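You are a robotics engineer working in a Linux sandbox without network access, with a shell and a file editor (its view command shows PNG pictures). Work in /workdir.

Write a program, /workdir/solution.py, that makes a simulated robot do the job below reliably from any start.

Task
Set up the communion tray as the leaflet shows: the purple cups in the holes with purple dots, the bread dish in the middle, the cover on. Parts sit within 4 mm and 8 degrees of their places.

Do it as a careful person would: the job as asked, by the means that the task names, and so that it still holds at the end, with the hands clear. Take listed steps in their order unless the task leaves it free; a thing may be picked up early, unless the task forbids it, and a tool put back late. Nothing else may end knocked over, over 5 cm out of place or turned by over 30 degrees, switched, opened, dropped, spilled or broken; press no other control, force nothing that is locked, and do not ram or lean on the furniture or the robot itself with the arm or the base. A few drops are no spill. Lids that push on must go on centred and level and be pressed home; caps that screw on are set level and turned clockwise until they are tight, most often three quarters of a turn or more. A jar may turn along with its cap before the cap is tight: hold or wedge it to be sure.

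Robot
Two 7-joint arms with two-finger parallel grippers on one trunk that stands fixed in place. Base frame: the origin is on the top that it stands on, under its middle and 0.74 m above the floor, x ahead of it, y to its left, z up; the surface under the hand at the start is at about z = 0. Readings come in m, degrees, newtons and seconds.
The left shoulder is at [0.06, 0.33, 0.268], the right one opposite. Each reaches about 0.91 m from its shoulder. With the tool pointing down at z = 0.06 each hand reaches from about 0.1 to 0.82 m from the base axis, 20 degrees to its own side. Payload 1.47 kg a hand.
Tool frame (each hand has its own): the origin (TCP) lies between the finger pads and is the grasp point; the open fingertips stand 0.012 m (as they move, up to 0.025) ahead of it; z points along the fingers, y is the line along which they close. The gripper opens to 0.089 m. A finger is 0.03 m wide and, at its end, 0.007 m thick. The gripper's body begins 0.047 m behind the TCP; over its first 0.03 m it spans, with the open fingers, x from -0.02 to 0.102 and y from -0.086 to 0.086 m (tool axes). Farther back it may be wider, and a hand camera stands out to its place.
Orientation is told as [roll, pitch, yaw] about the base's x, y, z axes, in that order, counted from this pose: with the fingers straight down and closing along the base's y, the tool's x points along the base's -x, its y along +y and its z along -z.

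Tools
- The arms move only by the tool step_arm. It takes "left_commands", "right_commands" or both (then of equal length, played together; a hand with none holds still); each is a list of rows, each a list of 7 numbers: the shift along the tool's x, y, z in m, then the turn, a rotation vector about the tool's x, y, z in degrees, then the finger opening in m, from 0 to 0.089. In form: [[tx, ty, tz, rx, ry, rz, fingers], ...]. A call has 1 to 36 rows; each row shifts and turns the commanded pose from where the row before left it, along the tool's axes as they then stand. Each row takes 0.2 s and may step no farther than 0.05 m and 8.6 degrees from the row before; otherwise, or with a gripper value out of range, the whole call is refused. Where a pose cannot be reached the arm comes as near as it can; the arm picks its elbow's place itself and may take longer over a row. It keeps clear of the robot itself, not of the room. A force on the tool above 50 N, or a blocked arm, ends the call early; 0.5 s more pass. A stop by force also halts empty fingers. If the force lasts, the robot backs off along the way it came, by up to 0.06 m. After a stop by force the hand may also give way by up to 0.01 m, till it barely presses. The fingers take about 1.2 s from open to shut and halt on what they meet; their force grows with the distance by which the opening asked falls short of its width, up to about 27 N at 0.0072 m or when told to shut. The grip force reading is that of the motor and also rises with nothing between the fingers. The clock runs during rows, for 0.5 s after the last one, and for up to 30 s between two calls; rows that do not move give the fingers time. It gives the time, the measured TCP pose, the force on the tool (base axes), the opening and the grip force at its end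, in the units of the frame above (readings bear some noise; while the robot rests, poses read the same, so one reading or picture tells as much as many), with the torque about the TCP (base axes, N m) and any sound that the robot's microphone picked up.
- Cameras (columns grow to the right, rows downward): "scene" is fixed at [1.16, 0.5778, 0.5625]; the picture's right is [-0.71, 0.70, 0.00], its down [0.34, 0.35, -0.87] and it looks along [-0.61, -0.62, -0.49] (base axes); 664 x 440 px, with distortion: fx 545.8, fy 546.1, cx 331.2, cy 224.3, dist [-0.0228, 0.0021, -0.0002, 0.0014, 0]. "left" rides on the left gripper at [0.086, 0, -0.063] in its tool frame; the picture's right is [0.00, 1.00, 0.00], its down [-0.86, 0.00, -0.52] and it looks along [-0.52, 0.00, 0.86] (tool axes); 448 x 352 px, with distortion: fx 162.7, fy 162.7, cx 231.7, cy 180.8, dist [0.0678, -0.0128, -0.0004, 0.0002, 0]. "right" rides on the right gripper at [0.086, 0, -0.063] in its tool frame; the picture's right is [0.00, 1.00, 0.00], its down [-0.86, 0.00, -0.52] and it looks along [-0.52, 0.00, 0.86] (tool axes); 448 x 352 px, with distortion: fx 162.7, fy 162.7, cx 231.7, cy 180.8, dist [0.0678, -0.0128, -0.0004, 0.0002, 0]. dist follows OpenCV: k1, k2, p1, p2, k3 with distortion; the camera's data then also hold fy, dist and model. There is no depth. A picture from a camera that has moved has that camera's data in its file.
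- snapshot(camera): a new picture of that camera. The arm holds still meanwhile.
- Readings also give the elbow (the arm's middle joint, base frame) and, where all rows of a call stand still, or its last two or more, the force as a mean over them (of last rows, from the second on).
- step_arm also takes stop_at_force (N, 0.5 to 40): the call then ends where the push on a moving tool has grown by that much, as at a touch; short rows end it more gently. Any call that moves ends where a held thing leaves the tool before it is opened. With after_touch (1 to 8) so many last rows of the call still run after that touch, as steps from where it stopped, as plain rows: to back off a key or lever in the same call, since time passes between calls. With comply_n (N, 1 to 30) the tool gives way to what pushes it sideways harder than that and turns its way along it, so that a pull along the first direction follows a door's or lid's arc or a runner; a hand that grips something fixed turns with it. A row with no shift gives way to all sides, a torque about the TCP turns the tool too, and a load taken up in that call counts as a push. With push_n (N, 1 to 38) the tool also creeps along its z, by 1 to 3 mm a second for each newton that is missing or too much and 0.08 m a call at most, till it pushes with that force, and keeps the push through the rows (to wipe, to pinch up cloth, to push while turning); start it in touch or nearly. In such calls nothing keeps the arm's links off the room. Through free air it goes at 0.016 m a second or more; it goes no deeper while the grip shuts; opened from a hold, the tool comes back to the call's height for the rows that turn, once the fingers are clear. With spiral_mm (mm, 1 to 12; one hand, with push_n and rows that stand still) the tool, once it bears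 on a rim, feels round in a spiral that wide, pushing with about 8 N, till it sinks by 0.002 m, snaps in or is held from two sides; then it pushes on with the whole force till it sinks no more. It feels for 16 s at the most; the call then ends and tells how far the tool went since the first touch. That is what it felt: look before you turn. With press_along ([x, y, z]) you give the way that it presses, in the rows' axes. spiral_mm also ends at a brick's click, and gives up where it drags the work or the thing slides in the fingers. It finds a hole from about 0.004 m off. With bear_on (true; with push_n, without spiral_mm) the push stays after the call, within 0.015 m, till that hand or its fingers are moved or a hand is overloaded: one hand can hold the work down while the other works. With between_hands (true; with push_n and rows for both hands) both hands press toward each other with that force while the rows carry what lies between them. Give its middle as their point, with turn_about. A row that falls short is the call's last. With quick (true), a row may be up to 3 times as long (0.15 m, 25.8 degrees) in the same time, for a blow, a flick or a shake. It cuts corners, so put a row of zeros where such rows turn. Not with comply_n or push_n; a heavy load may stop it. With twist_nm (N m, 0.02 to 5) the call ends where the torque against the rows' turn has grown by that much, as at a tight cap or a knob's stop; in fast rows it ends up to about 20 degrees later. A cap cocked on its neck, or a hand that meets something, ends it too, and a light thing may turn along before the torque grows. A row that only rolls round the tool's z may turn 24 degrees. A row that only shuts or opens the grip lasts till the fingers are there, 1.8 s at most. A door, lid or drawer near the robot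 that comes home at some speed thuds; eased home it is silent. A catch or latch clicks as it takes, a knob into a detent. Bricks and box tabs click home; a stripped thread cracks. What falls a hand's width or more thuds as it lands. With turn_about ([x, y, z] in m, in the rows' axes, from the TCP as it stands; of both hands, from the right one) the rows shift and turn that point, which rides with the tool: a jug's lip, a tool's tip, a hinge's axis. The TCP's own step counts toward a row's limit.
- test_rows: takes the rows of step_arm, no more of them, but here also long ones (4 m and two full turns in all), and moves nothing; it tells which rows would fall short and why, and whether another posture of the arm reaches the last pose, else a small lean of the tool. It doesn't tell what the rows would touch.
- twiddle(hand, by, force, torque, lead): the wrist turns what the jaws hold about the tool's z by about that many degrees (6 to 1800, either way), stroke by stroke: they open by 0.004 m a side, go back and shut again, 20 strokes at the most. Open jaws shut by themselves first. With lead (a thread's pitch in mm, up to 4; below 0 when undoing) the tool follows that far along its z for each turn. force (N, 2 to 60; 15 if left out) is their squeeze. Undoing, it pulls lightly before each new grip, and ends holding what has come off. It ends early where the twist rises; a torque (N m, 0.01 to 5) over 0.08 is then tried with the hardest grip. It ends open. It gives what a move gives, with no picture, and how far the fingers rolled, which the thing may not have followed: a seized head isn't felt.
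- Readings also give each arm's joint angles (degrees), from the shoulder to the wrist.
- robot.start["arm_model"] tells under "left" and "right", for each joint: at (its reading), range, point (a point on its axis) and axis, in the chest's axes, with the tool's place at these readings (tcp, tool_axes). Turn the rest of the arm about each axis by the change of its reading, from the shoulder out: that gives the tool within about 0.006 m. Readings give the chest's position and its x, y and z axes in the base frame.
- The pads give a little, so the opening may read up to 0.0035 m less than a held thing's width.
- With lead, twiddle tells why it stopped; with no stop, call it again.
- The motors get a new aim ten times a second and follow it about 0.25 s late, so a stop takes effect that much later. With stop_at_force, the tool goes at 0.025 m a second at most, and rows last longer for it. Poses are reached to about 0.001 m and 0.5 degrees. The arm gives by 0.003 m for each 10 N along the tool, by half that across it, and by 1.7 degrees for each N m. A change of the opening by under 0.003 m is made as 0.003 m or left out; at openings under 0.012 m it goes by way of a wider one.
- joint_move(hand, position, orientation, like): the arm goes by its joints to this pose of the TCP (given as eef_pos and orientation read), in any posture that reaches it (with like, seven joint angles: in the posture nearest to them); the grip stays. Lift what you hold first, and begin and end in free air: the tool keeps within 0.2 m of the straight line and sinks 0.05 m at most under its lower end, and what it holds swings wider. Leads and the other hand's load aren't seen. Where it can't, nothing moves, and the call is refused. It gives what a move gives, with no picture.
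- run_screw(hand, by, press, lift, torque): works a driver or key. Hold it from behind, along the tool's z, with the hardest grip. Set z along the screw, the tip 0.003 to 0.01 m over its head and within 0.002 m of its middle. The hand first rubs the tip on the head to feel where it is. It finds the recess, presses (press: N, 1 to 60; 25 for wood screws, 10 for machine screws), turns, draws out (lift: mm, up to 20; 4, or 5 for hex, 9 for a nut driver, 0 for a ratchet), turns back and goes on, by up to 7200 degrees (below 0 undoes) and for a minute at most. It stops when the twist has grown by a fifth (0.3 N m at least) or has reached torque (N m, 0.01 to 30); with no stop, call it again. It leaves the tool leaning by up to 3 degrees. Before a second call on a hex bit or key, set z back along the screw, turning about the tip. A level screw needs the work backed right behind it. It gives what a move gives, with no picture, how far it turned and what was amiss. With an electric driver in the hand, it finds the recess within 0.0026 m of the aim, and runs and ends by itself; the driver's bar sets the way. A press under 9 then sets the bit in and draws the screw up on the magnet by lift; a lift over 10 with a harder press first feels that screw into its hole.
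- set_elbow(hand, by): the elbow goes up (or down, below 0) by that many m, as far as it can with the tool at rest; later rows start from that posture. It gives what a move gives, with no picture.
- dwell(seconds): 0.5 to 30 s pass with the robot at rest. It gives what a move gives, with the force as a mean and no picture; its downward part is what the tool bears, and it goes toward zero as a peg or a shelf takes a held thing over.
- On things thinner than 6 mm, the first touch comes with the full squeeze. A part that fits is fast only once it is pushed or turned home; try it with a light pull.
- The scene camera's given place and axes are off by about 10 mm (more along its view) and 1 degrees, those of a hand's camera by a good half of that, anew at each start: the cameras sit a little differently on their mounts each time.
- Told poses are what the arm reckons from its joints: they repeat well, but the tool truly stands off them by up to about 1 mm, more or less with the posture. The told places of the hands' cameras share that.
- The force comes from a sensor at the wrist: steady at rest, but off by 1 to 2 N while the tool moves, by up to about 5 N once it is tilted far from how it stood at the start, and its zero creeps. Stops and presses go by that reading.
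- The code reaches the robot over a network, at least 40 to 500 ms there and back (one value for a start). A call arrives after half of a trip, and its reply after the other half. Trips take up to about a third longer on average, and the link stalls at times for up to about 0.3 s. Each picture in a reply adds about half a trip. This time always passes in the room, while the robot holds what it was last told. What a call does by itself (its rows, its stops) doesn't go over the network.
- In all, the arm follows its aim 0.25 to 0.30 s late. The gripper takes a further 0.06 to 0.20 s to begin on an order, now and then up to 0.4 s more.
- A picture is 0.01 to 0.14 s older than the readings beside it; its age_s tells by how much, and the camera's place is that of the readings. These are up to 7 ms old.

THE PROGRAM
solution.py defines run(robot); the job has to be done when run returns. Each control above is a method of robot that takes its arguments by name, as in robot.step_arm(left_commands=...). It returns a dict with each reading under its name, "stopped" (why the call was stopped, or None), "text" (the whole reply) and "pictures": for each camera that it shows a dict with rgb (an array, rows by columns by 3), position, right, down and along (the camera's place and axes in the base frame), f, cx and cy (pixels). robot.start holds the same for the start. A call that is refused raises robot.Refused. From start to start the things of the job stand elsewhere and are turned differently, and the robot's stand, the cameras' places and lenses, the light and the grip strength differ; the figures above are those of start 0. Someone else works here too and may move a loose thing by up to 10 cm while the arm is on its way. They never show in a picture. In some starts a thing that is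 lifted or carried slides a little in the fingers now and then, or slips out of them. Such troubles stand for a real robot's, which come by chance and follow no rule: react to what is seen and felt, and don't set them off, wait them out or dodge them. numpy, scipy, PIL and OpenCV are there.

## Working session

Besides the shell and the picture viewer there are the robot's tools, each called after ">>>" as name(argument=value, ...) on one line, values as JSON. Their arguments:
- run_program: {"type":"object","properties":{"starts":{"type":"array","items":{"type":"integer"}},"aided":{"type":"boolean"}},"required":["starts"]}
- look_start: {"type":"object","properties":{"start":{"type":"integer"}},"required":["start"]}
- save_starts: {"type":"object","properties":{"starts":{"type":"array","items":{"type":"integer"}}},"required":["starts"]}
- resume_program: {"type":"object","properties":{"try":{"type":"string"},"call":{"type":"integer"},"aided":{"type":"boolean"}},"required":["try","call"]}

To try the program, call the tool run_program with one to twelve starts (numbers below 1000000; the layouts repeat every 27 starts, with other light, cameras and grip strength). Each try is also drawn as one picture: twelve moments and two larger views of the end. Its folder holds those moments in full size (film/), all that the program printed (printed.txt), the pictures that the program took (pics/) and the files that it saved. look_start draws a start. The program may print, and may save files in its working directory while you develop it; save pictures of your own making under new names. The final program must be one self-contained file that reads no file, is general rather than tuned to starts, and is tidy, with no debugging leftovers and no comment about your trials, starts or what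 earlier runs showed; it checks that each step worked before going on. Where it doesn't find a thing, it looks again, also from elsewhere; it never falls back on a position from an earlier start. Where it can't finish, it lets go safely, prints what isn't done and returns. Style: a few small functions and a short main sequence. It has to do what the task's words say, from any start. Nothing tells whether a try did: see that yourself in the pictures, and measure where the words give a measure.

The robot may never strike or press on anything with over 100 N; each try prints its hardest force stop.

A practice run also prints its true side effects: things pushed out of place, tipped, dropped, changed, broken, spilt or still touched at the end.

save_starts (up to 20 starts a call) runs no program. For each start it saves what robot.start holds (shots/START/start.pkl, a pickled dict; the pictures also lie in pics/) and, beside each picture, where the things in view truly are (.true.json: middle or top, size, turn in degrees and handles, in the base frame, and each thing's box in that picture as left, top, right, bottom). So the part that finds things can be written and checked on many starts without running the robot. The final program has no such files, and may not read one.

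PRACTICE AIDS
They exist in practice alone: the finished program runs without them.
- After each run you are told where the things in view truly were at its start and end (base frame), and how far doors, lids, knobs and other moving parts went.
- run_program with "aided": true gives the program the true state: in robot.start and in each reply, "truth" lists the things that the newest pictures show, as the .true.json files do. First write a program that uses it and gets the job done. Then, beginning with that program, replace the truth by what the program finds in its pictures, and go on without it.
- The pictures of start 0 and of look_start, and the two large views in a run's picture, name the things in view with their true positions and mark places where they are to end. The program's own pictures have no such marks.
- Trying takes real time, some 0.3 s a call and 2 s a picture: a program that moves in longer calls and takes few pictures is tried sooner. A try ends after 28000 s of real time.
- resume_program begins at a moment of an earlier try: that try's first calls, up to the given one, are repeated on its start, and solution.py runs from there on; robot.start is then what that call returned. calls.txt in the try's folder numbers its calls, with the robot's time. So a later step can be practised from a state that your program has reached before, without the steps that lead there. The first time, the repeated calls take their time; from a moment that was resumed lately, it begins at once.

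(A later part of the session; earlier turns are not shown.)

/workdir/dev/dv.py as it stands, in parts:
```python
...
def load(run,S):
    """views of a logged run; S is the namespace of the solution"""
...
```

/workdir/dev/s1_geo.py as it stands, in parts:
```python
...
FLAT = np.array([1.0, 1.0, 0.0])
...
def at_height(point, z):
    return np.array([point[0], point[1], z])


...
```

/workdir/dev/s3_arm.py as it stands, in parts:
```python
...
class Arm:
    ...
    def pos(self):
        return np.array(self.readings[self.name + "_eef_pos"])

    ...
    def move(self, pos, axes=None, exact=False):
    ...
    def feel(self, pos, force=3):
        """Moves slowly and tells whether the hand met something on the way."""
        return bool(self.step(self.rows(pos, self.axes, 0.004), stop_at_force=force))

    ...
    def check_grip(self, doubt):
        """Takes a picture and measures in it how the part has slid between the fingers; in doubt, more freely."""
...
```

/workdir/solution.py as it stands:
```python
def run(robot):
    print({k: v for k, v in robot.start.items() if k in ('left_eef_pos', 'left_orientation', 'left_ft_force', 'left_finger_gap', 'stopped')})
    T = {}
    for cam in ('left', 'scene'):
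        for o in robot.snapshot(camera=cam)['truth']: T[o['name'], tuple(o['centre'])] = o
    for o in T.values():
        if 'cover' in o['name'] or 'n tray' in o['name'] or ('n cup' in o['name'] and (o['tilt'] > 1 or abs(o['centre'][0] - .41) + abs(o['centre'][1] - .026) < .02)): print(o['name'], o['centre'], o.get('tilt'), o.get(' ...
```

>>> resume_program(try="023_start26", call=599, aided=true)

```text
start 26: the program ran to its end; ended at 942 s after 2 calls; force stops 0; side effects: communion cover is still touched; picture: runs/025_start26/film.png
truly, at the start (base frame, m): communion tray middle [0.446, -0.035, 0.014], turned 3.0 degrees; cup insert middle [0.43, -0.4, 0.015], turned -93.0 degrees; communion cup middle [0.653, -0.26, 0.025], turned 92.0 degrees; communion cup middle [0.651, -0.193, 0.025], turned 92.0 degrees; communion cup middle [0.703, -0.32, 0.013], turned 123.0 degrees; communion cup middle [0.564, -0.281, 0.025], turned 3.0 degrees; communion cup middle [0.587, -0.195, 0.025], turned 92.0 degrees; communion cup middle [0.45, -0.249, 0.025], turned 87.0 degrees; communion cup middle [0.664, 0.351, 0.025], turned -90.0 degrees; communion cup middle [0.603, 0.375, 0.025], turned -73.0 degrees; communion cup middle [0.676, 0.162, 0.025], turned 83.0 degrees; communion cup middle [0.589, 0.149, 0.025], turned 93.0 degrees; communion cup middle [0.586, 0.216, 0.025], turned 93.0 degrees; communion cup middle [0.584, 0.318, 0.025], turned 139.0 degrees; bread dish middle [0.678, -0.44, 0.02], turned -82.0 degrees; tray cover middle [0.405, 0.328, 0.057], turned -105.0 degrees
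truly, at the end (base frame, m): communion tray middle [0.446, -0.035, 0.014], turned 3.0 degrees; cup insert middle [0.445, -0.034, 0.027], turned -89.0 degrees; communion cup middle [0.375, -0.034, 0.023], turned 95.0 degrees; communion cup middle [0.384, -0.071, 0.023], turned 98.0 degrees; communion cup middle [0.507, -0.068, 0.023], turned 163.0 degrees; communion cup middle [0.446, -0.105, 0.023], turned 7.0 degrees; communion cup middle [0.411, -0.096, 0.023], turned 83.0 degrees; communion cup middle [0.481, -0.096, 0.023], turned 96.0 degrees; communion cup middle [0.515, -0.034, 0.023], turned -60.0 degrees; communion cup middle [0.382, 0.0, 0.023], turned -142.0 degrees; communion cup middle [0.41, 0.027, 0.023], turned 82.0 degrees; communion cup middle [0.445, 0.036, 0.023], turned 90.0 degrees; communion cup middle [0.505, 0.0, 0.023], turned 97.0 degrees; communion cup middle [0.479, 0.026, 0.023], turned 177.0 degrees; bread dish middle [0.446, -0.035, 0.037], turned -78.0 degrees; tray cover middle [0.403, 0.328, 0.157], turned -108.0 degrees
{'stopped': None, 'left_eef_pos': [0.4023, 0.3283, 0.2002], 'left_orientation': [0.2, -0.3, -108.3], 'left_ft_force': [-0.1, 0.2, -2.3], 'left_finger_gap': 0.0096}
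communion tray [0.446, -0.035, 0.014] 0 3.0 [0.0, 0.028]
communion cup [0.41, 0.027, 0.023] 0 82.0 [0.004, 0.042]
tray cover [0.403, 0.328, 0.157] 1 -108.0 [0.103, 0.212]
```

>>> resume_program(try="023_start26", call=601, aided=true)

```text
start 26: the program ran to its end; ended at 949 s after 2 calls; force stops 0; side effects: communion cover is still touched; picture: runs/026_start26/film.png
truly, at the start (base frame, m): communion tray middle [0.446, -0.035, 0.014], turned 3.0 degrees; cup insert middle [0.43, -0.4, 0.015], turned -93.0 degrees; communion cup middle [0.653, -0.26, 0.025], turned 92.0 degrees; communion cup middle [0.651, -0.193, 0.025], turned 92.0 degrees; communion cup middle [0.703, -0.32, 0.013], turned 123.0 degrees; communion cup middle [0.564, -0.281, 0.025], turned 3.0 degrees; communion cup middle [0.587, -0.195, 0.025], turned 92.0 degrees; communion cup middle [0.45, -0.249, 0.025], turned 87.0 degrees; communion cup middle [0.664, 0.351, 0.025], turned -90.0 degrees; communion cup middle [0.603, 0.375, 0.025], turned -73.0 degrees; communion cup middle [0.676, 0.162, 0.025], turned 83.0 degrees; communion cup middle [0.589, 0.149, 0.025], turned 93.0 degrees; communion cup middle [0.586, 0.216, 0.025], turned 93.0 degrees; communion cup middle [0.584, 0.318, 0.025], turned 139.0 degrees; bread dish middle [0.678, -0.44, 0.02], turned -82.0 degrees; tray cover middle [0.405, 0.328, 0.057], turned -105.0 degrees
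truly, at the end (base frame, m): communion tray middle [0.446, -0.035, 0.014], turned 3.0 degrees; cup insert middle [0.445, -0.034, 0.027], turned -89.0 degrees; communion cup middle [0.507, -0.068, 0.023], turned 163.0 degrees; communion cup middle [0.446, -0.105, 0.023], turned 7.0 degrees; communion cup middle [0.411, -0.096, 0.023], turned 83.0 degrees; communion cup middle [0.481, -0.096, 0.023], turned 96.0 degrees; communion cup middle [0.515, -0.034, 0.023], turned -60.0 degrees; tray cover middle [0.447, -0.036, 0.096], turned 90.0 degrees; leaflet middle [0.216, -0.03, 0.133], turned 90.0 degrees; drain board middle [0.514, -0.297, 0.003], turned 92.0 degrees; drain board middle [0.508, 0.246, 0.003], turned 93.0 degrees
{'stopped': None, 'left_eef_pos': [0.4441, -0.0351, 0.1393], 'left_orientation': [-2.1, 1.4, 89.8], 'left_ft_force': [-0.1, 0.3, -2.1], 'left_finger_gap': 0.0096}
communion tray [0.446, -0.035, 0.014] 0 3.0 [0.0, 0.028]
communion cup [0.41, 0.027, 0.023] 0 82.0 [0.004, 0.042]
tray cover [0.447, -0.036, 0.096] 2 90.0 [0.039, 0.153]
```

>>> resume_program(try="023_start26", call=604, aided=true)

```text
start 26: the program ran to its end; ended at 952 s after 2 calls; force stops 0; side effects: communion cover is still touched; picture: runs/027_start26/film.png
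truly, at the start (base frame, m): communion tray middle [0.446, -0.035, 0.014], turned 3.0 degrees; cup insert middle [0.43, -0.4, 0.015], turned -93.0 degrees; communion cup middle [0.653, -0.26, 0.025], turned 92.0 degrees; communion cup middle [0.651, -0.193, 0.025], turned 92.0 degrees; communion cup middle [0.703, -0.32, 0.013], turned 123.0 degrees; communion cup middle [0.564, -0.281, 0.025], turned 3.0 degrees; communion cup middle [0.587, -0.195, 0.025], turned 92.0 degrees; communion cup middle [0.45, -0.249, 0.025], turned 87.0 degrees; communion cup middle [0.664, 0.351, 0.025], turned -90.0 degrees; communion cup middle [0.603, 0.375, 0.025], turned -73.0 degrees; communion cup middle [0.676, 0.162, 0.025], turned 83.0 degrees; communion cup middle [0.589, 0.149, 0.025], turned 93.0 degrees; communion cup middle [0.586, 0.216, 0.025], turned 93.0 degrees; communion cup middle [0.584, 0.318, 0.025], turned 139.0 degrees; bread dish middle [0.678, -0.44, 0.02], turned -82.0 degrees; tray cover middle [0.405, 0.328, 0.057], turned -105.0 degrees
truly, at the end (base frame, m): communion tray middle [0.446, -0.035, 0.014], turned 3.0 degrees; cup insert middle [0.445, -0.034, 0.027], turned -89.0 degrees; tray cover middle [0.446, -0.035, 0.085], turned 90.0 degrees; leaflet middle [0.216, -0.03, 0.133], turned 90.0 degrees; drain board middle [0.514, -0.297, 0.003], turned 92.0 degrees; drain board middle [0.508, 0.246, 0.003], turned 93.0 degrees
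{'stopped': None, 'left_eef_pos': [0.4431, -0.0351, 0.1278], 'left_orientation': [-1.2, 0.6, 89.9], 'left_ft_force': [-0.1, 0.1, -2.0], 'left_finger_gap': 0.0096}
communion tray [0.446, -0.035, 0.014] 0 3.0 [0.0, 0.028]
communion cup [0.41, 0.027, 0.023] 0 82.0 [0.004, 0.042]
tray cover [0.446, -0.035, 0.085] 1 90.0 [0.03, 0.14]
```

>>> resume_program(try="023_start26", call=605, aided=true)

```text
start 26: the program ran to its end; ended at 954 s after 2 calls; force stops 0; side effects: communion cover is still touched; picture: runs/028_start26/film.png
truly, at the start (base frame, m): communion tray middle [0.446, -0.035, 0.014], turned 3.0 degrees; cup insert middle [0.43, -0.4, 0.015], turned -93.0 degrees; communion cup middle [0.653, -0.26, 0.025], turned 92.0 degrees; communion cup middle [0.651, -0.193, 0.025], turned 92.0 degrees; communion cup middle [0.703, -0.32, 0.013], turned 123.0 degrees; communion cup middle [0.564, -0.281, 0.025], turned 3.0 degrees; communion cup middle [0.587, -0.195, 0.025], turned 92.0 degrees; communion cup middle [0.45, -0.249, 0.025], turned 87.0 degrees; communion cup middle [0.664, 0.351, 0.025], turned -90.0 degrees; communion cup middle [0.603, 0.375, 0.025], turned -73.0 degrees; communion cup middle [0.676, 0.162, 0.025], turned 83.0 degrees; communion cup middle [0.589, 0.149, 0.025], turned 93.0 degrees; communion cup middle [0.586, 0.216, 0.025], turned 93.0 degrees; communion cup middle [0.584, 0.318, 0.025], turned 139.0 degrees; bread dish middle [0.678, -0.44, 0.02], turned -82.0 degrees; tray cover middle [0.405, 0.328, 0.057], turned -105.0 degrees
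truly, at the end (base frame, m): communion tray middle [0.446, -0.035, 0.014], turned 3.0 degrees; tray cover middle [0.446, -0.036, 0.074], turned 90.0 degrees; leaflet middle [0.216, -0.03, 0.133], turned 90.0 degrees; drain board middle [0.514, -0.297, 0.003], turned 92.0 degrees; drain board middle [0.508, 0.246, 0.003], turned 93.0 degrees
{'stopped': "stopped in row 5 (left hand): the force on the tool changed by as much as was asked; the commanded pose now lies on the row's line, as far along as the tool got", 'left_eef_pos': [0.4433, -0.0354, 0.1174], 'left_orientation': [-1.1, 0.5, 89.8], 'left_ft_force': [0.0, 0.5, -1.2], 'left_finger_gap': 0.0096}
communion tray [0.446, -0.035, 0.014] 0 3.0 [0.0, 0.028]
tray cover [0.446, -0.036, 0.074] 1 90.0 [0.021, 0.128]
```

>>> resume_program(try="023_start26", call=606, aided=true)

```text
start 26: the program ran to its end; ended at 955 s after 2 calls; force stops 0; side effects: communion cover is still touched; picture: runs/029_start26/film.png
truly, at the start (base frame, m): communion tray middle [0.446, -0.035, 0.014], turned 3.0 degrees; cup insert middle [0.43, -0.4, 0.015], turned -93.0 degrees; communion cup middle [0.653, -0.26, 0.025], turned 92.0 degrees; communion cup middle [0.651, -0.193, 0.025], turned 92.0 degrees; communion cup middle [0.703, -0.32, 0.013], turned 123.0 degrees; communion cup middle [0.564, -0.281, 0.025], turned 3.0 degrees; communion cup middle [0.587, -0.195, 0.025], turned 92.0 degrees; communion cup middle [0.45, -0.249, 0.025], turned 87.0 degrees; communion cup middle [0.664, 0.351, 0.025], turned -90.0 degrees; communion cup middle [0.603, 0.375, 0.025], turned -73.0 degrees; communion cup middle [0.676, 0.162, 0.025], turned 83.0 degrees; communion cup middle [0.589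, 0.149, 0.025], turned 93.0 degrees; communion cup middle [0.586, 0.216, 0.025], turned 93.0 degrees; communion cup middle [0.584, 0.318, 0.025], turned 139.0 degrees; bread dish middle [0.678, -0.44, 0.02], turned -82.0 degrees; tray cover middle [0.405, 0.328, 0.057], turned -105.0 degrees
truly, at the end (base frame, m): communion tray middle [0.446, -0.035, 0.014], turned 3.0 degrees; cup insert middle [0.445, -0.034, 0.027], turned -89.0 degrees; communion cup middle [0.507, -0.068, 0.023], turned 163.0 degrees; communion cup middle [0.446, -0.105, 0.023], turned 7.0 degrees; communion cup middle [0.411, -0.096, 0.023], turned 83.0 degrees; communion cup middle [0.481, -0.096, 0.023], turned 96.0 degrees; tray cover middle [0.446, -0.035, 0.091], turned 90.0 degrees; leaflet middle [0.216, -0.03, 0.133], turned 90.0 degrees; drain board middle [0.514, -0.297, 0.003], turned 92.0 degrees; drain board middle [0.508, 0.246, 0.003], turned 93.0 degrees
{'stopped': None, 'left_eef_pos': [0.4433, -0.0351, 0.1343], 'left_orientation': [-1.8, 0.8, 89.9], 'left_ft_force': [0.2, 0.5, -2.3], 'left_finger_gap': 0.0096}
communion tray [0.446, -0.035, 0.014] 0 3.0 [0.0, 0.028]
tray cover [0.446, -0.036, 0.091] 2 90.0 [0.036, 0.147]
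tray cover [0.446, -0.035, 0.091] 2 90.0 [0.036, 0.147]
```

>>> resume_program(try="023_start26", call=610, aided=true)

```text
start 26: the program ran to its end; ended at 959 s after 2 calls; force stops 0; side effects: communion cover is still touched; picture: runs/030_start26/film.png
truly, at the start (base frame, m): communion tray middle [0.446, -0.035, 0.014], turned 3.0 degrees; cup insert middle [0.43, -0.4, 0.015], turned -93.0 degrees; communion cup middle [0.653, -0.26, 0.025], turned 92.0 degrees; communion cup middle [0.651, -0.193, 0.025], turned 92.0 degrees; communion cup middle [0.703, -0.32, 0.013], turned 123.0 degrees; communion cup middle [0.564, -0.281, 0.025], turned 3.0 degrees; communion cup middle [0.587, -0.195, 0.025], turned 92.0 degrees; communion cup middle [0.45, -0.249, 0.025], turned 87.0 degrees; communion cup middle [0.664, 0.351, 0.025], turned -90.0 degrees; communion cup middle [0.603, 0.375, 0.025], turned -73.0 degrees; communion cup middle [0.676, 0.162, 0.025], turned 83.0 degrees; communion cup middle [0.589, 0.149, 0.025], turned 93.0 degrees; communion cup middle [0.586, 0.216, 0.025], turned 93.0 degrees; communion cup middle [0.584, 0.318, 0.025], turned 139.0 degrees; bread dish middle [0.678, -0.44, 0.02], turned -82.0 degrees; tray cover middle [0.405, 0.328, 0.057], turned -105.0 degrees
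truly, at the end (base frame, m): communion tray middle [0.446, -0.035, 0.014], turned 3.0 degrees; tray cover middle [0.446, -0.037, 0.074], turned 90.0 degrees; leaflet middle [0.216, -0.03, 0.133], turned 90.0 degrees; drain board middle [0.514, -0.297, 0.003], turned 92.0 degrees; drain board middle [0.508, 0.246, 0.003], turned 93.0 degrees
{'stopped': "stopped in row 5 (left hand): the force on the tool changed by as much as was asked; the commanded pose now lies on the row's line, as far along as the tool got", 'left_eef_pos': [0.4439, -0.0352, 0.1169], 'left_orientation': [-0.3, 4.5, 89.9], 'left_ft_force': [0.5, 1.1, -2.2], 'left_finger_gap': 0.0096}
communion tray [0.446, -0.035, 0.014] 0 3.0 [0.0, 0.028]
tray cover [0.446, -0.037, 0.074] 0 90.0 [0.021, 0.126]
```

>>> resume_program(try="023_start26", call=609, aided=true)

```text
start 26: the program ran to its end; ended at 957 s after 2 calls; force stops 0; side effects: communion cover is still touched; picture: runs/031_start26/film.png
truly, at the start (base frame, m): communion tray middle [0.446, -0.035, 0.014], turned 3.0 degrees; cup insert middle [0.43, -0.4, 0.015], turned -93.0 degrees; communion cup middle [0.653, -0.26, 0.025], turned 92.0 degrees; communion cup middle [0.651, -0.193, 0.025], turned 92.0 degrees; communion cup middle [0.703, -0.32, 0.013], turned 123.0 degrees; communion cup middle [0.564, -0.281, 0.025], turned 3.0 degrees; communion cup middle [0.587, -0.195, 0.025], turned 92.0 degrees; communion cup middle [0.45, -0.249, 0.025], turned 87.0 degrees; communion cup middle [0.664, 0.351, 0.025], turned -90.0 degrees; communion cup middle [0.603, 0.375, 0.025], turned -73.0 degrees; communion cup middle [0.676, 0.162, 0.025], turned 83.0 degrees; communion cup middle [0.589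, 0.149, 0.025], turned 93.0 degrees; communion cup middle [0.586, 0.216, 0.025], turned 93.0 degrees; communion cup middle [0.584, 0.318, 0.025], turned 139.0 degrees; bread dish middle [0.678, -0.44, 0.02], turned -82.0 degrees; tray cover middle [0.405, 0.328, 0.057], turned -105.0 degrees
truly, at the end (base frame, m): communion tray middle [0.446, -0.035, 0.014], turned 3.0 degrees; tray cover middle [0.445, -0.038, 0.082], turned 90.0 degrees; leaflet middle [0.216, -0.03, 0.133], turned 90.0 degrees; drain board middle [0.514, -0.297, 0.003], turned 92.0 degrees; drain board middle [0.508, 0.246, 0.003], turned 93.0 degrees
{'stopped': None, 'left_eef_pos': [0.444, -0.0362, 0.1262], 'left_orientation': [-0.3, 4.5, 89.9], 'left_ft_force': [0.2, 0.3, -1.2], 'left_finger_gap': 0.0096}
communion tray [0.446, -0.035, 0.014] 0 3.0 [0.0, 0.028]
tray cover [0.445, -0.038, 0.082] 1 90.0 [0.028, 0.136]
```

>>> resume_program(try="023_start26", call=611, aided=true)

```text
start 26: the program ran to its end; ended at 960 s after 2 calls; force stops 0; side effects: communion cover is still touched; picture: runs/032_start26/film.png
truly, at the start (base frame, m): communion tray middle [0.446, -0.035, 0.014], turned 3.0 degrees; cup insert middle [0.43, -0.4, 0.015], turned -93.0 degrees; communion cup middle [0.653, -0.26, 0.025], turned 92.0 degrees; communion cup middle [0.651, -0.193, 0.025], turned 92.0 degrees; communion cup middle [0.703, -0.32, 0.013], turned 123.0 degrees; communion cup middle [0.564, -0.281, 0.025], turned 3.0 degrees; communion cup middle [0.587, -0.195, 0.025], turned 92.0 degrees; communion cup middle [0.45, -0.249, 0.025], turned 87.0 degrees; communion cup middle [0.664, 0.351, 0.025], turned -90.0 degrees; communion cup middle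 [0.603, 0.375, 0.025], turned -73.0 degrees; communion cup middle [0.676, 0.162, 0.025], turned 83.0 degrees; communion cup middle [0.589, 0.149, 0.025], turned 93.0 degrees; communion cup middle [0.586, 0.216, 0.025], turned 93.0 degrees; communion cup middle [0.584, 0.318, 0.025], turned 139.0 degrees; bread dish middle [0.678, -0.44, 0.02], turned -82.0 degrees; tray cover middle [0.405, 0.328, 0.057], turned -105.0 degrees
truly, at the end (base frame, m): communion tray middle [0.446, -0.035, 0.014], turned 3.0 degrees; cup insert middle [0.445, -0.034, 0.027], turned -89.0 degrees; communion cup middle [0.507, -0.068, 0.023], turned 163.0 degrees; communion cup middle [0.446, -0.105, 0.023], turned 7.0 degrees; communion cup middle [0.411, -0.096, 0.023], turned 83.0 degrees; communion cup middle [0.481, -0.096, 0.023], turned 96.0 degrees; tray cover middle [0.445, -0.037, 0.094], turned 90.0 degrees; leaflet middle [0.216, -0.03, 0.133], turned 90.0 degrees; drain board middle [0.514, -0.297, 0.003], turned 92.0 degrees; drain board middle [0.508, 0.246, 0.003], turned 93.0 degrees
{'stopped': None, 'left_eef_pos': [0.443, -0.0358, 0.137], 'left_orientation': [-0.7, 4.3, 89.9], 'left_ft_force': [0.0, 0.3, -2.2], 'left_finger_gap': 0.0096}
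communion tray [0.446, -0.035, 0.014] 0 3.0 [0.0, 0.028]
tray cover [0.445, -0.037, 0.094] 1 90.0 [0.04, 0.148]
```

>>> resume_program(try="023_start26", call=614, aided=true)

```text
start 26: the program ran to its end; ended at 963 s after 2 calls; force stops 0; side effects: communion cover is still touched; picture: runs/033_start26/film.png
truly, at the start (base frame, m): communion tray middle [0.446, -0.035, 0.014], turned 3.0 degrees; cup insert middle [0.43, -0.4, 0.015], turned -93.0 degrees; communion cup middle [0.653, -0.26, 0.025], turned 92.0 degrees; communion cup middle [0.651, -0.193, 0.025], turned 92.0 degrees; communion cup middle [0.703, -0.32, 0.013], turned 123.0 degrees; communion cup middle [0.564, -0.281, 0.025], turned 3.0 degrees; communion cup middle [0.587, -0.195, 0.025], turned 92.0 degrees; communion cup middle [0.45, -0.249, 0.025], turned 87.0 degrees; communion cup middle [0.664, 0.351, 0.025], turned -90.0 degrees; communion cup middle [0.603, 0.375, 0.025], turned -73.0 degrees; communion cup middle [0.676, 0.162, 0.025], turned 83.0 degrees; communion cup middle [0.589, 0.149, 0.025], turned 93.0 degrees; communion cup middle [0.586, 0.216, 0.025], turned 93.0 degrees; communion cup middle [0.584, 0.318, 0.025], turned 139.0 degrees; bread dish middle [0.678, -0.44, 0.02], turned -82.0 degrees; tray cover middle [0.405, 0.328, 0.057], turned -105.0 degrees
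truly, at the end (base frame, m): communion tray middle [0.446, -0.035, 0.014], turned 3.0 degrees; tray cover middle [0.446, -0.039, 0.083], turned 90.0 degrees; leaflet middle [0.216, -0.03, 0.133], turned 90.0 degrees; drain board middle [0.514, -0.297, 0.003], turned 92.0 degrees; drain board middle [0.508, 0.246, 0.003], turned 93.0 degrees
{'stopped': None, 'left_eef_pos': [0.4444, -0.0376, 0.1262], 'left_orientation': [-0.4, 4.9, 90.5], 'left_ft_force': [0.2, 0.4, -1.9], 'left_finger_gap': 0.0096}
communion tray [0.446, -0.035, 0.014] 0 3.0 [0.0, 0.028]
tray cover [0.446, -0.039, 0.083] 0 90.0 [0.03, 0.136]
```

>>> resume_program(try="023_start26", call=615, aided=true)

```text
start 26: the program ran to its end; ended at 964 s after 2 calls; force stops 0; side effects: communion cover is still touched; picture: runs/034_start26/film.png
truly, at the start (base frame, m): communion tray middle [0.446, -0.035, 0.014], turned 3.0 degrees; cup insert middle [0.43, -0.4, 0.015], turned -93.0 degrees; communion cup middle [0.653, -0.26, 0.025], turned 92.0 degrees; communion cup middle [0.651, -0.193, 0.025], turned 92.0 degrees; communion cup middle [0.703, -0.32, 0.013], turned 123.0 degrees; communion cup middle [0.564, -0.281, 0.025], turned 3.0 degrees; communion cup middle [0.587, -0.195, 0.025], turned 92.0 degrees; communion cup middle [0.45, -0.249, 0.025], turned 87.0 degrees; communion cup middle [0.664, 0.351, 0.025], turned -90.0 degrees; communion cup middle [0.603, 0.375, 0.025], turned -73.0 degrees; communion cup middle [0.676, 0.162, 0.025], turned 83.0 degrees; communion cup middle [0.589, 0.149, 0.025], turned 93.0 degrees; communion cup middle [0.586, 0.216, 0.025], turned 93.0 degrees; communion cup middle [0.584, 0.318, 0.025], turned 139.0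 degrees; bread dish middle [0.678, -0.44, 0.02], turned -82.0 degrees; tray cover middle [0.405, 0.328, 0.057], turned -105.0 degrees
truly, at the end (base frame, m): communion tray middle [0.446, -0.035, 0.014], turned 3.0 degrees; tray cover middle [0.446, -0.038, 0.075], turned 91.0 degrees; leaflet middle [0.216, -0.03, 0.133], turned 90.0 degrees; drain board middle [0.514, -0.297, 0.003], turned 92.0 degrees; drain board middle [0.508, 0.246, 0.003], turned 93.0 degrees
{'stopped': "stopped in row 4 (left hand): the force on the tool changed by as much as was asked; the commanded pose now lies on the row's line, as far along as the tool got", 'left_eef_pos': [0.4441, -0.0362, 0.1177], 'left_orientation': [-0.3, 4.7, 90.5], 'left_ft_force': [0.4, 1.7, -2.4], 'left_finger_gap': 0.0096}
communion tray [0.446, -0.035, 0.014] 0 3.0 [0.0, 0.028]
tray cover [0.446, -0.037, 0.074] 1 91.0 [0.021, 0.128]
tray cover [0.446, -0.037, 0.075] 1 91.0 [0.021, 0.129]
```

```bash
cd /workdir; for f in runs/01[89]*/log.txt runs/02[012]*/log.txt; do python3 - $f <<'E'
import sys,re
L=open(sys.argv[1]).read().split('\n')
idx=[i for i,l in enumerate(L) if 'pick.fit' in l and 'cover' in l]
if idx:
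    i=idx[-1]; print(sys.argv[1][5:-8])
    for l in L[i:i+22]:
        if any(k in l for k in ('pick.fit','prior','check_grip','feel','inspect','MISHAP')): print('    ',re.sub(r'\[\[.*\]\]|\[right\]|\[left\]','',l.split(' ',2)[2] if False else l[12:]).strip()[:130])
E
done 2>&1 | head -190
```

```text
018_start1
     pick.fit  -> <gold cover [0.465  0.2013 0.0541] t0 b6 d[ 0.1 -0.7  1.1] t0 y5.0>
     feel False [-0.1 -0.2  0.3] z 0.1014
     prior  d[0.5 0.7 0. ] t0 y-90.0
     check_grip.fit [[v669] M] -> <gold cover [ 0.5288 -0.0106  0.0911] t2 b-90 d[-0.2  1.5 -0.9] t0 y-90.0>
     feel True [-0.3 -0.5  9.9] z 0.118
     inspect.polished [] -> [0.739 <gold cover [ 0.5295 -0.0126  0.0694] t1 b90 d[ 0.6 -0.6  1.4] t0 y-90.0>]
018_start10
     pick.fit  -> <gold cover [0.4618 0.2384 0.0529] t1 b90 d[-0.2  0.4 -0.1] t0 y90.0>
     feel False [ 0.2 -0.5  1.1] z 0.101
     prior  d[ 0.2 -0.5  0. ] t1 y90.0
     check_grip.fit [[v722] M] -> <gold cover [ 0.5436 -0.0222  0.0945] t0 b90 d[ 0.6 -0.2  0.5] t1 y90.0>
     feel True [ 0.3 -0.2  8.5] z 0.1161
     inspect.polished [] -> [0.706 <gold cover [ 0.543  -0.0221  0.0692] t1 b90 d[ 0.1 -0.1  1.2] t0 y90.0>]
018_start11
     pick.fit  -> <gold cover [0.4603 0.2519 0.0531] t1 b87 d[ 0.4 -1.2  0.1] t0 y87.0>
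     feel False [ 0.   0.2 -0.3] z 0.0998
     prior  d[0.  0.3 1.8] t1 y-90.0
     check_grip.fit [[v540] M] -> <gold cover [ 0.459  -0.035   0.0937] t1 b-85 d[-0.9  1.   1.7] t1 y-90.0>
     feel True [ 0.1 -0.1  8.8] z 0.1156
     inspect.polished [] -> [0.708 <gold cover [ 0.461  -0.0378  0.0685] t1 b91 d[0.1 0.2 0.5] t0 y-90.0>]
018_start12
     pick.fit  -> <gold cover [0.4682 0.3332 0.0542] t1 b1 d[0.3 0.2 1.2] t0 y-180.0>
     feel False [-0.4  0.3  0.7] z 0.1019
     prior  d[ 0.8 -0.3  2. ] t1 y90.0
     check_grip.fit [[v553] M] -> <gold cover [ 0.4648 -0.0489  0.0942] t0 b-90 d[0.8 0.1 2.2] t1 y90.0>
     feel True [ 0.3 -1.1  9.3] z 0.1168
     inspect.polished [] -> [0.740 <gold cover [ 0.465  -0.0496  0.0693] t1 b91 d[1.  0.4 1.3] t0 y90.0>]
018_start16
     pick.fit  -> <gold cover [0.4524 0.2498 0.0542] t1 b86 d[ 0.5 -0.2  1.2] t0 y86.0>
     feel False [ 0.7 -0.5 -0.4] z 0.1008
     prior  d[0.7 0.3 1. ] t1 y-90.0
     check_grip.fit [[v933] M] -> <gold cover [ 0.5421 -0.0153  0.0931] t1 b-89 d[0.2 0.8 1.1] t1 y-90.0>
     feel True [ 0.3 -0.5  9.3] z 0.1158
     inspect.polished [] -> [0.729 <gold cover [ 0.5421 -0.0172  0.0694] t1 b90 d[ 0.1 -0.2  1.4] t0 y-90.0>]
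018_start6
     pick.fit  -> <gold cover [0.4504 0.2342 0.0543] t1 b93 d[-0.5  1.2  1.3] t0 y93.0>
     feel False [ 0.1  0.  -0.7] z 0.1006
     prior  d[0.  0.5 2.8] t1 y90.0
     check_grip.fit [[v539] M] -> <gold cover [ 0.4613 -0.0377  0.0936] t1 b90 d[0.2 1.4 2.6] t1 y90.0>
     feel True [1.  0.2 9.8] z 0.1163
     inspect.polished [] -> [0.724 <gold cover [ 0.4606 -0.0403  0.0706] t1 b90 d[-0.3  1.7  2.6] t0 y90.0>]
018_start8
     pick.fit  -> <gold cover [0.4236 0.3032 0.0529] t3 b-2 d[-0.5  0.4 -0.1] t3 y178.0>
     feel False [-0.5 -0.3 -0.4] z 0.0994
     prior  d[-0.5 -1.9  1. ] t3 y90.0
     check_grip.fit [[v774] M] -> <gold cover [ 0.4442 -0.0158  0.0939] t1 b-91 d[0.1 0.1 0.9] t3 y90.0>
     feel True [ 0.1 -0.7  9.5] z 0.1162
     inspect.polished [] -> [0.710 <gold cover [ 0.4431 -0.0188  0.0669] t1 b91 d[-0.8  0.2 -1.1] t0 y90.0>]
020_start13
     pick.fit  -> <gold cover [0.4418 0.2845 0.0554] t1 b5 d[0.9 0.5 2.4] t0 y5.0>
     feel False [ 0.5 -0.2  0.4] z 0.1028
     MISHAP dropped
020_start2
     pick.fit  -> <gold cover [0.4461 0.2564 0.0533] t1 b88 d[ 0.2 -0.6  0.3] t0 y88.0>
     feel False [-1.3  0.2 -0.6] z 0.0997
     MISHAP dropped
020_start9
     pick.fit  -> <gold cover [0.4622 0.1827 0.0529] t1 b91 d[-0.7  0.7 -0.1] t0 y90.0>
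     feel False [0.  0.  0.6] z 0.1005
     prior  d[ 0.6  1.2 -1.4] t1 y90.0
     check_grip.fit [[v1776] M] -> <gold cover [ 0.4492 -0.0755  0.0922] t1 b90 d[ 1.1  2.6 -1.8] t1 y90.0>
     feel True [-0.4  0.7  7.7] z 0.1156
     inspect.polished [] -> [0.742 <gold cover [ 0.4487 -0.0774  0.068 ] t1 b89 d[0.8 1.6 0. ] t0 y90.0>]
021_start0
     pick.fit  -> <gold cover [0.4655 0.2363 0.0536] t1 b93 d[1.5 0.3 0.6] t0 y92.0>
     feel False [ 0.   0.6 -0.4] z 0.1002
     prior  d[0.9 0.6 1.1] t1 y90.0
     check_grip.fit [[v1844] M] -> <gold cover [ 0.5223 -0.0234  0.0944] t0 b89 d[1.3 1.6 2.4] t1 y90.0>
     feel True [-0.4 -0.  10.4] z 0.1157
     inspect.polished [] -> [0.724 <gold cover [ 0.5218 -0.0259  0.0687] t1 b90 d[1.9 0.1 0.7] t0 y90.0>]
021_start1
     pick.fit  -> <gold cover [0.4268 0.3404 0.0531] t3 b74 d[0.7 0.6 1. ] t3 y75.0>
     feel False [-0.4  0.1  0.3] z 0.1003
     prior  d[ 0.1 -0.4  1.4] t2 y-90.0
     check_grip.fit [[v1239] M] -> <gold cover [ 0.531  -0.0126  0.0942] t2 b-90 d[ 0.9 -0.4  2.2] t2 y-90.0>
     feel True [ 0.9 -0.2  8.9] z 0.1154
     inspect.polished [] -> [0.735 <gold cover [ 0.5301 -0.0116  0.0684] t0 b90 d[ 0.1 -0.6  0.4] t0 y-90.0>]
021_start10
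     pick.fit  -> <gold cover [0.4615 0.2382 0.0537] t1 b89 d[-0.5  0.2  0.7] t0 y90.0>
     feel False [ 0.6 -0.5 -0.8] z 0.0999
     prior  d[ 1.3 -0.7  2.8] t1 y-90.0
     check_grip.fit [[v1556] M] -> <gold cover [ 0.5382 -0.0232  0.0948] t1 b-90 d[ 0.3 -0.2  2.8] t1 y-90.0>
     feel True [ 0.2 -0.3  8.6] z 0.1148
     inspect.polished [] -> [0.710 <gold cover [ 0.5396 -0.0236  0.0689] t1 b90 d[-0.3  0.4  0.9] t0 y-90.0>]
021_start4
     pick.fit  -> <gold cover [0.4792 0.1616 0.0652] t6 b30 d[0.2 0.1 1.2] t6 y30.0>
     feel False [-0.1  0.2 -0.6] z 0.1113
     prior  d[-4.6  0.2  0.9] t5 y-90.0
     check_grip.fit [[v1913] M] -> <gold cover [ 0.5126 -0.0253  0.0939] t0 b-90 d[-4.4  1.8  0.9] t5 y-90.0>
     check_grip.best_fit  -> <gold cover [ 0.5163 -0.0263  0.0943] t5 b-89 d[-1.1  0.7  1.3] t5 y-90.0>
     feel True [-0.6  0.8  9.2] z 0.1153
     inspect.polished [] -> [0.730 <gold cover [ 0.5139 -0.0274  0.0695] t1 b90 d[0.  0.6 1.5] t0 y-90.0>]
021_start6
     pick.fit  -> <gold cover [0.4515 0.234  0.0545] t1 b94 d[-0.5  0.9  1.5] t0 y95.0>
     feel False [-0.4  0.2  0.3] z 0.1017
     prior  d[-0.4  1.1  2.4] t1 y90.0
     check_grip.fit [[v1745] M] -> <gold cover [ 0.4608 -0.0392  0.0929] t1 b90 d[-0.2  1.8  2.9] t1 y90.0>
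     feel True [ 0.3  1.1 10.7] z 0.1174
     inspect.polished [] -> [0.717 <gold cover [ 0.4606 -0.0411  0.0705] t1 b91 d[-0.3  0.8  2.5] t0 y91.0>]
022_start13
     pick.fit  -> <gold cover [0.442  0.2844 0.0555] t1 b7 d[1.1 0.4 2.5] t0 y5.0>
     feel False [-0.5 -0.   0.5] z 0.103
     prior  d[ 0.5 -0.5  3. ] t1 y-90.0
     check_grip.fit [[v746] M] -> <gold cover [ 0.4645 -0.0065  0.095 ] t1 b-89 d[-0.5  0.6  4. ] t1 y-90.0>
     feel True [-0.2  0.1 11.4] z 0.1178
     inspect.polished [] -> [0.745 <gold cover [ 0.4658 -0.0083  0.0697] t1 b90 d[0.8 0.6 1.7] t0 y-90.0>]
022_start14
     pick.fit  -> <gold cover [0.4421 0.3235 0.0547] t0 b88 d[1.1 0.5 1.7] t0 y-92.0>
     feel False [-0.8 -0.6 -0. ] z 0.1017
     prior  d[0.9 0.  5.7] t0 y90.0
     check_grip.fit [[v781] M] -> <gold cover [ 0.5118 -0.0308  0.089 ] t1 b-90 d[0.8 1.3 2. ] t0 y90.0>
     feel True [-0.2 -0.9 10.9] z 0.1216
     inspect.polished [] -> [0.734 <gold cover [ 0.512  -0.034   0.0703] t1 b90 d[1.1 0.  2.3] t0 y90.0>]
022_start15
     pick.fit  -> <gold cover [0.4515 0.2429 0.054 ] t0 b92 d[-0.5 -0.1  1. ] t0 y92.0>
     feel False [-0.5 -0.2 -1.4] z 0.0996
     prior  d[0.  0.7 1.5] t0 y90.0
     check_grip.fit [[v1106] M] -> <gold cover [ 0.5355 -0.0271  0.0921] t0 b90 d[0.5 0.9 1.1] t0 y90.0>
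     feel True [ 0.3 -0.3  8.7] z 0.1147
     inspect.polished [] -> [0.727 <gold cover [ 0.5357 -0.0288  0.0697] t1 b91 d[-0.2  1.3  1.7] t0 y90.0>]
022_start2
     pick.fit  -> <gold cover [0.4459 0.2541 0.0537] t1 b87 d[-0.1 -0.9  0.7] t0 y87.0>
     feel False [ 0.4  0.4 -0.1] z 0.1006
     prior  d[0.2 0.7 1.8] t1 y-90.0
     check_grip.fit [[v755] M] -> <gold cover [ 0.5176 -0.0263  0.0932] t0 b-90 d[-0.3  1.7  1.2] t1 y-90.0>
     feel True [0.6 0.1 8.1] z 0.1156
     inspect.polished [] -> [0.757 <gold cover [ 0.5191 -0.0294  0.0687] t1 b90 d[-0.9 -0.4  0.7] t0 y-90.0>]
022_start5
     pick.fit  -> <gold cover [0.4445 0.179  0.0542] t1 b7 d[ 0.6 -1.   1.2] t0 y-174.0>
     feel False [-0.1 -0.3 -0.4] z 0.1008
     prior  d[ 0.7 -1.3  1.9] t1 y90.0
     check_grip.fit [[v678] M] -> <gold cover [ 0.5202 -0.0548  0.093 ] t1 b-91 d[ 0.3 -0.7  2. ] t1 y90.0>
     feel True [0.  0.7 9.1] z 0.1156
     inspect.polished [] -> [0.748 <gold cover [ 0.5213 -0.0542  0.0693] t1 b92 d[-0.6 -1.2  1.3] t0 y90.0>]
022_start7
     pick.fit  -> <gold cover [0.4452 0.3063 0.054 ] t1 b89 d[-0.7 -0.6  1. ] t0 y88.0>
     feel False [0.2 0.2 0.3] z 0.1013
     prior  d[ 1.1 -0.2  1.8] t1 y-90.0
     check_grip.fit [[v638] M] -> <gold cover [ 0.5387 -0.0388  0.0945] t1 b-90 d[-0.2  0.3  2.5] t1 y-90.0>
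     feel True [0.4 0.2 9.6] z 0.1162
     inspect.polished [] -> [0.727 <gold cover [ 0.5402 -0.0402  0.0692] t1 b91 d[-0.7 -0.2  1.2] t0 y-90.0>]
022_start9
     pick.fit  -> <gold cover [0.4614 0.1893 0.0534] t1 b91 d[-0.6  1.3  0.4] t0 y90.0>
     feel False [-0.4  0.5 -0.6] z 0.0998
     prior  d[ 0.2 -0.2  2.6] t0 y90.0
     check_grip.fit [[v554] M] -> <gold cover [ 0.4495 -0.0759  0.0943] t1 b92 d[0.5 0.1 2.3] t0 y90.0>
     feel True [ 0.3 -0.2  7.7] z 0.1145
     inspect.polished [] -> [0.759 <gold cover [ 0.4499 -0.0769  0.0683] t1 b89 d[-0.1  1.   0.3] t0 y90.0>]
```

```bash
cd /workdir; cat dev/s1_geo.py dev/s2_vis.py dev/s3_arm.py > solution.py; cat >> solution.py <<'E'


def run(robot):
    R = dict(robot.start); R['pictures'] = robot.snapshot(camera='left')['pictures']
    arm = Arm(robot, R, 'left'); arm.opening = 0.0025
    def T():
        D = {}
        for cam in ('scene',):
            for o in robot.snapshot(camera=cam)['truth']: D[o['name'], tuple(o['centre'])] = o
        g = lambda n: [o for o in D.values() if n in o['name']]
        return g('cover')[0], g('n tray')[0], g('insert'), g('n cup')
    for off in ((0, -.002), (0, -.003), (0, -.004), (0, -.005), (0, .003), (0, .004), (0, .005), (.002, 0), (.003, 0), (.004, 0), (-.002, 0), (-.003, 0), (-.004, 0)):
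        c, t, i, cups = T()
        p = arm.pos + (np.array(t['centre']) + [*off, 0] - c['centre']) * FLAT
        arm.move(at_height(p, .135)); arm.move(at_height(p, .128)); c, t, i, cups = T(); a = np.subtract(c['centre'], t['centre'])[:2] * 1000, c['tilt']
        hit = arm.feel(at_height(p, .108)); z = arm.pos[2]; f = R['left_ft_force'], R['left_torque']; c, t, i, cups = T()
        arm.move(at_height(p, .135)); arm.move(at_height(p, .17)); c2, t2, i, cups = T()
        print(off, 'before', a[0].round(), a[1], 'stop', hit, z, f, 'cover', c['centre'], c['tilt'], 'after tilt', c2['tilt'], 'tray', t2['centre'], 'insert', [o['centre'] for o in i], len(cups), [(o['centre'], o['tilt']) for o in cups if o['tilt'] > 0])
E
```

```text
(no output)
```

>>> resume_program(try="023_start26", call=604, aided=true)

```text
start 26: the program ran to its end; ended at 1047 s after 118 calls; force stops 0; side effects: communion cover is still touched; picture: runs/035_start26/film.png
truly, at the start (base frame, m): communion tray middle [0.446, -0.035, 0.014], turned 3.0 degrees; cup insert middle [0.43, -0.4, 0.015], turned -93.0 degrees; communion cup middle [0.653, -0.26, 0.025], turned 92.0 degrees; communion cup middle [0.651, -0.193, 0.025], turned 92.0 degrees; communion cup middle [0.703, -0.32, 0.013], turned 123.0 degrees; communion cup middle [0.564, -0.281, 0.025], turned 3.0 degrees; communion cup middle [0.587, -0.195, 0.025], turned 92.0 degrees; communion cup middle [0.45, -0.249, 0.025], turned 87.0 degrees; communion cup middle [0.664, 0.351, 0.025], turned -90.0 degrees; communion cup middle [0.603, 0.375, 0.025], turned -73.0 degrees; communion cup middle [0.676, 0.162, 0.025], turned 83.0 degrees; communion cup middle [0.589, 0.149, 0.025], turned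 93.0 degrees; communion cup middle [0.586, 0.216, 0.025], turned 93.0 degrees; communion cup middle [0.584, 0.318, 0.025], turned 139.0 degrees; bread dish middle [0.678, -0.44, 0.02], turned -82.0 degrees; tray cover middle [0.405, 0.328, 0.057], turned -105.0 degrees
truly, at the end (base frame, m): communion tray middle [0.446, -0.035, 0.014], turned 3.0 degrees; cup insert middle [0.446, -0.034, 0.027], turned -89.0 degrees; communion cup middle [0.384, -0.071, 0.023], turned 98.0 degrees; communion cup middle [0.507, -0.067, 0.023], turned 163.0 degrees; communion cup middle [0.446, -0.105, 0.023], turned 7.0 degrees; communion cup middle [0.411, -0.096, 0.023], turned 83.0 degrees; communion cup middle [0.481, -0.095, 0.023], turned 96.0 degrees; communion cup middle [0.515, -0.034, 0.023], turned -60.0 degrees; communion cup middle [0.506, 0.0, 0.023], turned 97.0 degrees; bread dish middle [0.446, -0.035, 0.037], turned -79.0 degrees; tray cover middle [0.443, -0.035, 0.122], turned 90.0 degrees; leaflet middle [0.216, -0.03, 0.133], turned 90.0 degrees; drain board middle [0.514, -0.297, 0.003], turned 92.0 degrees; drain board middle [0.508, 0.246, 0.003], turned 93.0 degrees
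3, 0.2, -1.6], [-0.03, 0.08, 0.0]) cover [0.445, -0.037, 0.074] 1 after tilt 1 tray [0.446, -0.035, 0.014] insert [[0.445, -0.034, 0.027]] 7 []
(0, -0.003) before [ 0. -1.] 1 stop True 0.1232 ([0.1, 0.3, -1.9], [-0.05, 0.05, 0.02]) cover [0.446, -0.036, 0.075] 1 after tilt 1 tray [0.446, -0.035, 0.014] insert [[0.445, -0.034, 0.027]] 7 []
(0, -0.004) before [ 0. -3.] 1 stop True 0.1253 ([-1.2, 1.4, -1.9], [-0.02, 0.12, 0.04]) cover [0.447, -0.038, 0.077] 2 after tilt 2 tray [0.446, -0.035, 0.014] insert [[0.446, -0.034, 0.027]] 7 []
(0, -0.005) before [-1. -5.] 2 stop True 0.1256 ([-0.2, 0.5, -2.1], [0.01, 0.04, 0.01]) cover [0.445, -0.04, 0.077] 2 after tilt 2 tray [0.446, -0.035, 0.014] insert [[0.446, -0.034, 0.027]] 7 []
(0, 0.003) before [-1.  2.] 1 stop True 0.1249 ([-0.1, -0.9, -2.2], [-0.15, 0.03, 0.01]) cover [0.445, -0.032, 0.076] 2 after tilt 2 tray [0.446, -0.035, 0.014] insert [[0.446, -0.034, 0.027]] 7 []
(0, 0.004) before [0. 4.] 2 stop True 0.1252 ([-0.5, -1.5, -2.1], [-0.16, 0.07, 0.04]) cover [0.445, -0.031, 0.076] 2 after tilt 2 tray [0.446, -0.035, 0.014] insert [[0.446, -0.034, 0.027]] 7 []
(0, 0.005) before [-1.  6.] 2 stop True 0.1262 ([-1.0, -0.2, -1.0], [-0.1, 0.21, -0.03]) cover [0.446, -0.029, 0.078] 3 after tilt 3 tray [0.446, -0.035, 0.014] insert [[0.446, -0.034, 0.027]] 7 []
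(0.002, 0) before [1. 1.] 2 stop True 0.1234 ([0.0, 0.4, -1.7], [-0.06, 0.03, 0.02]) cover [0.447, -0.034, 0.075] 1 after tilt 1 tray [0.446, -0.035, 0.014] insert [[0.446, -0.034, 0.027]] 7 []
(0.003, 0) before [3. 0.] 1 stop True 0.1286 ([-0.9, -0.2, -1.5], [-0.03, 0.21, 0.06]) cover [0.448, -0.035, 0.08] 0 after tilt 1 tray [0.446, -0.035, 0.014] insert [[0.446, -0.034, 0.027]] 7 []
(0.004, 0) before [5. 0.] 0 stop True 0.1287 ([-0.4, 0.3, -1.0], [-0.04, 0.14, 0.0]) cover [0.45, -0.034, 0.08] 0 after tilt 1 tray [0.446, -0.035, 0.014] insert [[0.446, -0.034, 0.027]] 7 []
(-0.002, 0) before [-2.  0.] 1 stop True 0.1234 ([0.0, 0.2, -1.5], [0.01, 0.02, 0.01]) cover [0.444, -0.035, 0.075] 1 after tilt 1 tray [0.446, -0.035, 0.014] insert [[0.446, -0.034, 0.027]] 7 []
(-0.003, 0) before [-3.  2.] 1 stop True 0.1236 ([0.5, -0.3, -2.0], [-0.07, -0.01, 0.02]) cover [0.444, -0.033, 0.075] 1 after tilt 1 tray [0.446, -0.035, 0.014] insert [[0.446, -0.034, 0.027]] 7 []
(-0.004, 0) before [-4. -1.] 1 stop True 0.1243 ([1.5, 0.7, -1.9], [0.01, -0.01, 0.03]) cover [0.443, -0.035, 0.076] 2 after tilt 2 tray [0.446, -0.035, 0.014] insert [[0.446, -0.034, 0.027]] 7 []
```

```bash
cd /workdir; for f in runs/023_start26/pics/{656,661,666}_left.json runs/026_start26/pics/*left.json runs/029_start26/pics/*left.json runs/032_start26/pics/*left.json; do python3 -c "
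import json,sys; p=json.load(open('$f')); print('$f',p['position'],p['along'])"; done; cat runs/035_start26/printed.txt | head -2 | cut -c1-250; ls runs/023_start26; cat runs/029_start26/calls.txt | tail -8
```

```text
runs/023_start26/pics/656_left.json [0.4407, -0.1193, 0.2053] [0.0337, 0.4922, -0.8698]
runs/023_start26/pics/661_left.json [0.4428, -0.1207, 0.2062] [0.0224, 0.5074, -0.8614]
runs/023_start26/pics/666_left.json [0.4427, -0.1171, 0.2157] [0.0113, 0.4491, -0.8935]
runs/026_start26/pics/658_left.json [0.4413, -0.1193, 0.2048] [0.0313, 0.4949, -0.8684]
runs/029_start26/pics/665_left.json [0.441, -0.1202, 0.1994] [0.0271, 0.5025, -0.8642]
runs/032_start26/pics/672_left.json [0.4423, -0.1168, 0.2071] [0.0103, 0.4498, -0.8931]
(0, -0.002) before [-1. -2.] 1 stop True 0.1176 ([-0.3, 0.2, -1.6], [-0.03, 0.08, 0.0]) cover [0.445, -0.037, 0.074] 1 after tilt 1 tray [0.446, -0.035, 0.014] insert [[0.445, -0.034, 0.027]] 7 []
(0, -0.003) before [ 0. -1.] 1 stop True 0.1232 ([0.1, 0.3, -1.9], [-0.05, 0.05, 0.02]) cover [0.446, -0.036, 0.075] 1 after tilt 1 tray [0.446, -0.035, 0.014] insert [[0.445, -0.034, 0.027]] 7 []
calls.txt
film
film.png
pics
printed.txt
solution.py
601 947.7 s step_arm
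602 947.9 s snapshot
603 949.1 s step_arm
604 951.2 s step_arm
605 953.0 s step_arm
606 954.1 s step_arm
607 954.4 s snapshot
608 954.7 s snapshot
```

```bash
cd /workdir; python3 - <<'E'
import glob,re
for f in sorted(glob.glob('runs/0*/log.txt')):
    if int(f[5:8])<15: continue
    L=open(f).read().split('\n')
    for i,l in enumerate(L):
        m=re.search(r'pick.fit.*-> <\w* (insert|cover|bread dish) .* t(\d+) b(-?\d+) d.* t(\d+) y',l)
        if m and (int(m[2])>=2 or int(m[4])>=2) and (m[1]!='bread dish' or int(m[4])>2):
            nxt=[x for x in L[i+1:i+12] if 'prior' in x or 'check_grip' in x or 'MISHAP' in x][:3]
            print(f[5:-8],m[1],'est',m[2],'true',m[4],'b',m[3],'|',' | '.join(re.sub(r'.*(prior|check_grip.\w+|MISHAP)',r'\1',re.sub(r'\[\[.*\] -> <[^\]]*\]','',x)) for x in nxt))
E
```

```text
018_start1 cover est 3 true 3 b 74 | MISHAP the cover is not between the fingers
018_start1 cover est 2 true 3 b 73 | MISHAP the cover is not between the fingers
018_start6 bread dish est 10 true 12 b 0 | prior  d[-0.2 -0.  -0.7] t3 y15.0 | check_grip.fit  t0 b2 d[ 0.5 -1.  -1.1] t3 y15.0>
018_start8 bread dish est 8 true 10 b 0 | prior  d[-0.2  0.2 -0.8] t2 y39.0 | check_grip.fit  t0 b3 d[ 0.1 -0.2 -1.7] t2 y39.0>
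018_start8 cover est 3 true 3 b -2 | prior  d[-0.5 -1.9  1. ] t3 y90.0 | check_grip.fit  t1 b-91 d[0.1 0.1 0.9] t3 y90.0>
019_start13 insert est 13 true 13 b -3 | 
019_start2 insert est 11 true 11 b -1 | 
019_start3 insert est 10 true 10 b -0 | 
020_start2 bread dish est 8 true 11 b 1 | MISHAP dropped
020_start2 cover est 8 true 11 b 18 | 
020_start2 cover est 2 true 0 b 89 | MISHAP the cover is not where it was
020_start9 bread dish est 7 true 8 b 0 | 
020_start9 cover est 8 true 10 b 93 | 
021_start0 bread dish est 8 true 11 b -1 | MISHAP dropped
021_start0 cover est 10 true 10 b 96 | 
021_start0 cover est 12 true 12 b 91 | 
021_start1 cover est 3 true 3 b 74 | prior  d[ 0.1 -0.4  1.4] t2 y-90.0 | check_grip.fit  t2 b-90 d[ 0.9 -0.4  2.2] t2 y-90.0>
021_start4 bread dish est 9 true 12 b -2 | MISHAP dropped
021_start4 bread dish est 44 true 44 b 106 | 
021_start4 cover est 10 true 10 b 21 | 
021_start4 cover est 6 true 6 b 30 | prior  d[-4.6  0.2  0.9] t5 y-90.0 | check_grip.fit  t0 b-90 d[-4.4  1.8  0.9] t5 y-90.0> | check_grip.best_fit  t5 b-89 d[-1.1  0.7  1.3] t5 y-90.0>
021_start6 bread dish est 9 true 12 b -2 | MISHAP dropped
021_start6 cover est 14 true 14 b 90 | 
021_start6 cover est 10 true 11 b 93 | 
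022_start14 bread dish est 8 true 11 b 1 | MISHAP the bread dish is not between the fingers
022_start2 bread dish est 8 true 11 b 0 | prior  d[-0.   0.  -0.1] t3 y-141.0 | check_grip.fit  t0 b3 d[-0.1  0.1 -0.6] t3 y-141.0>
```

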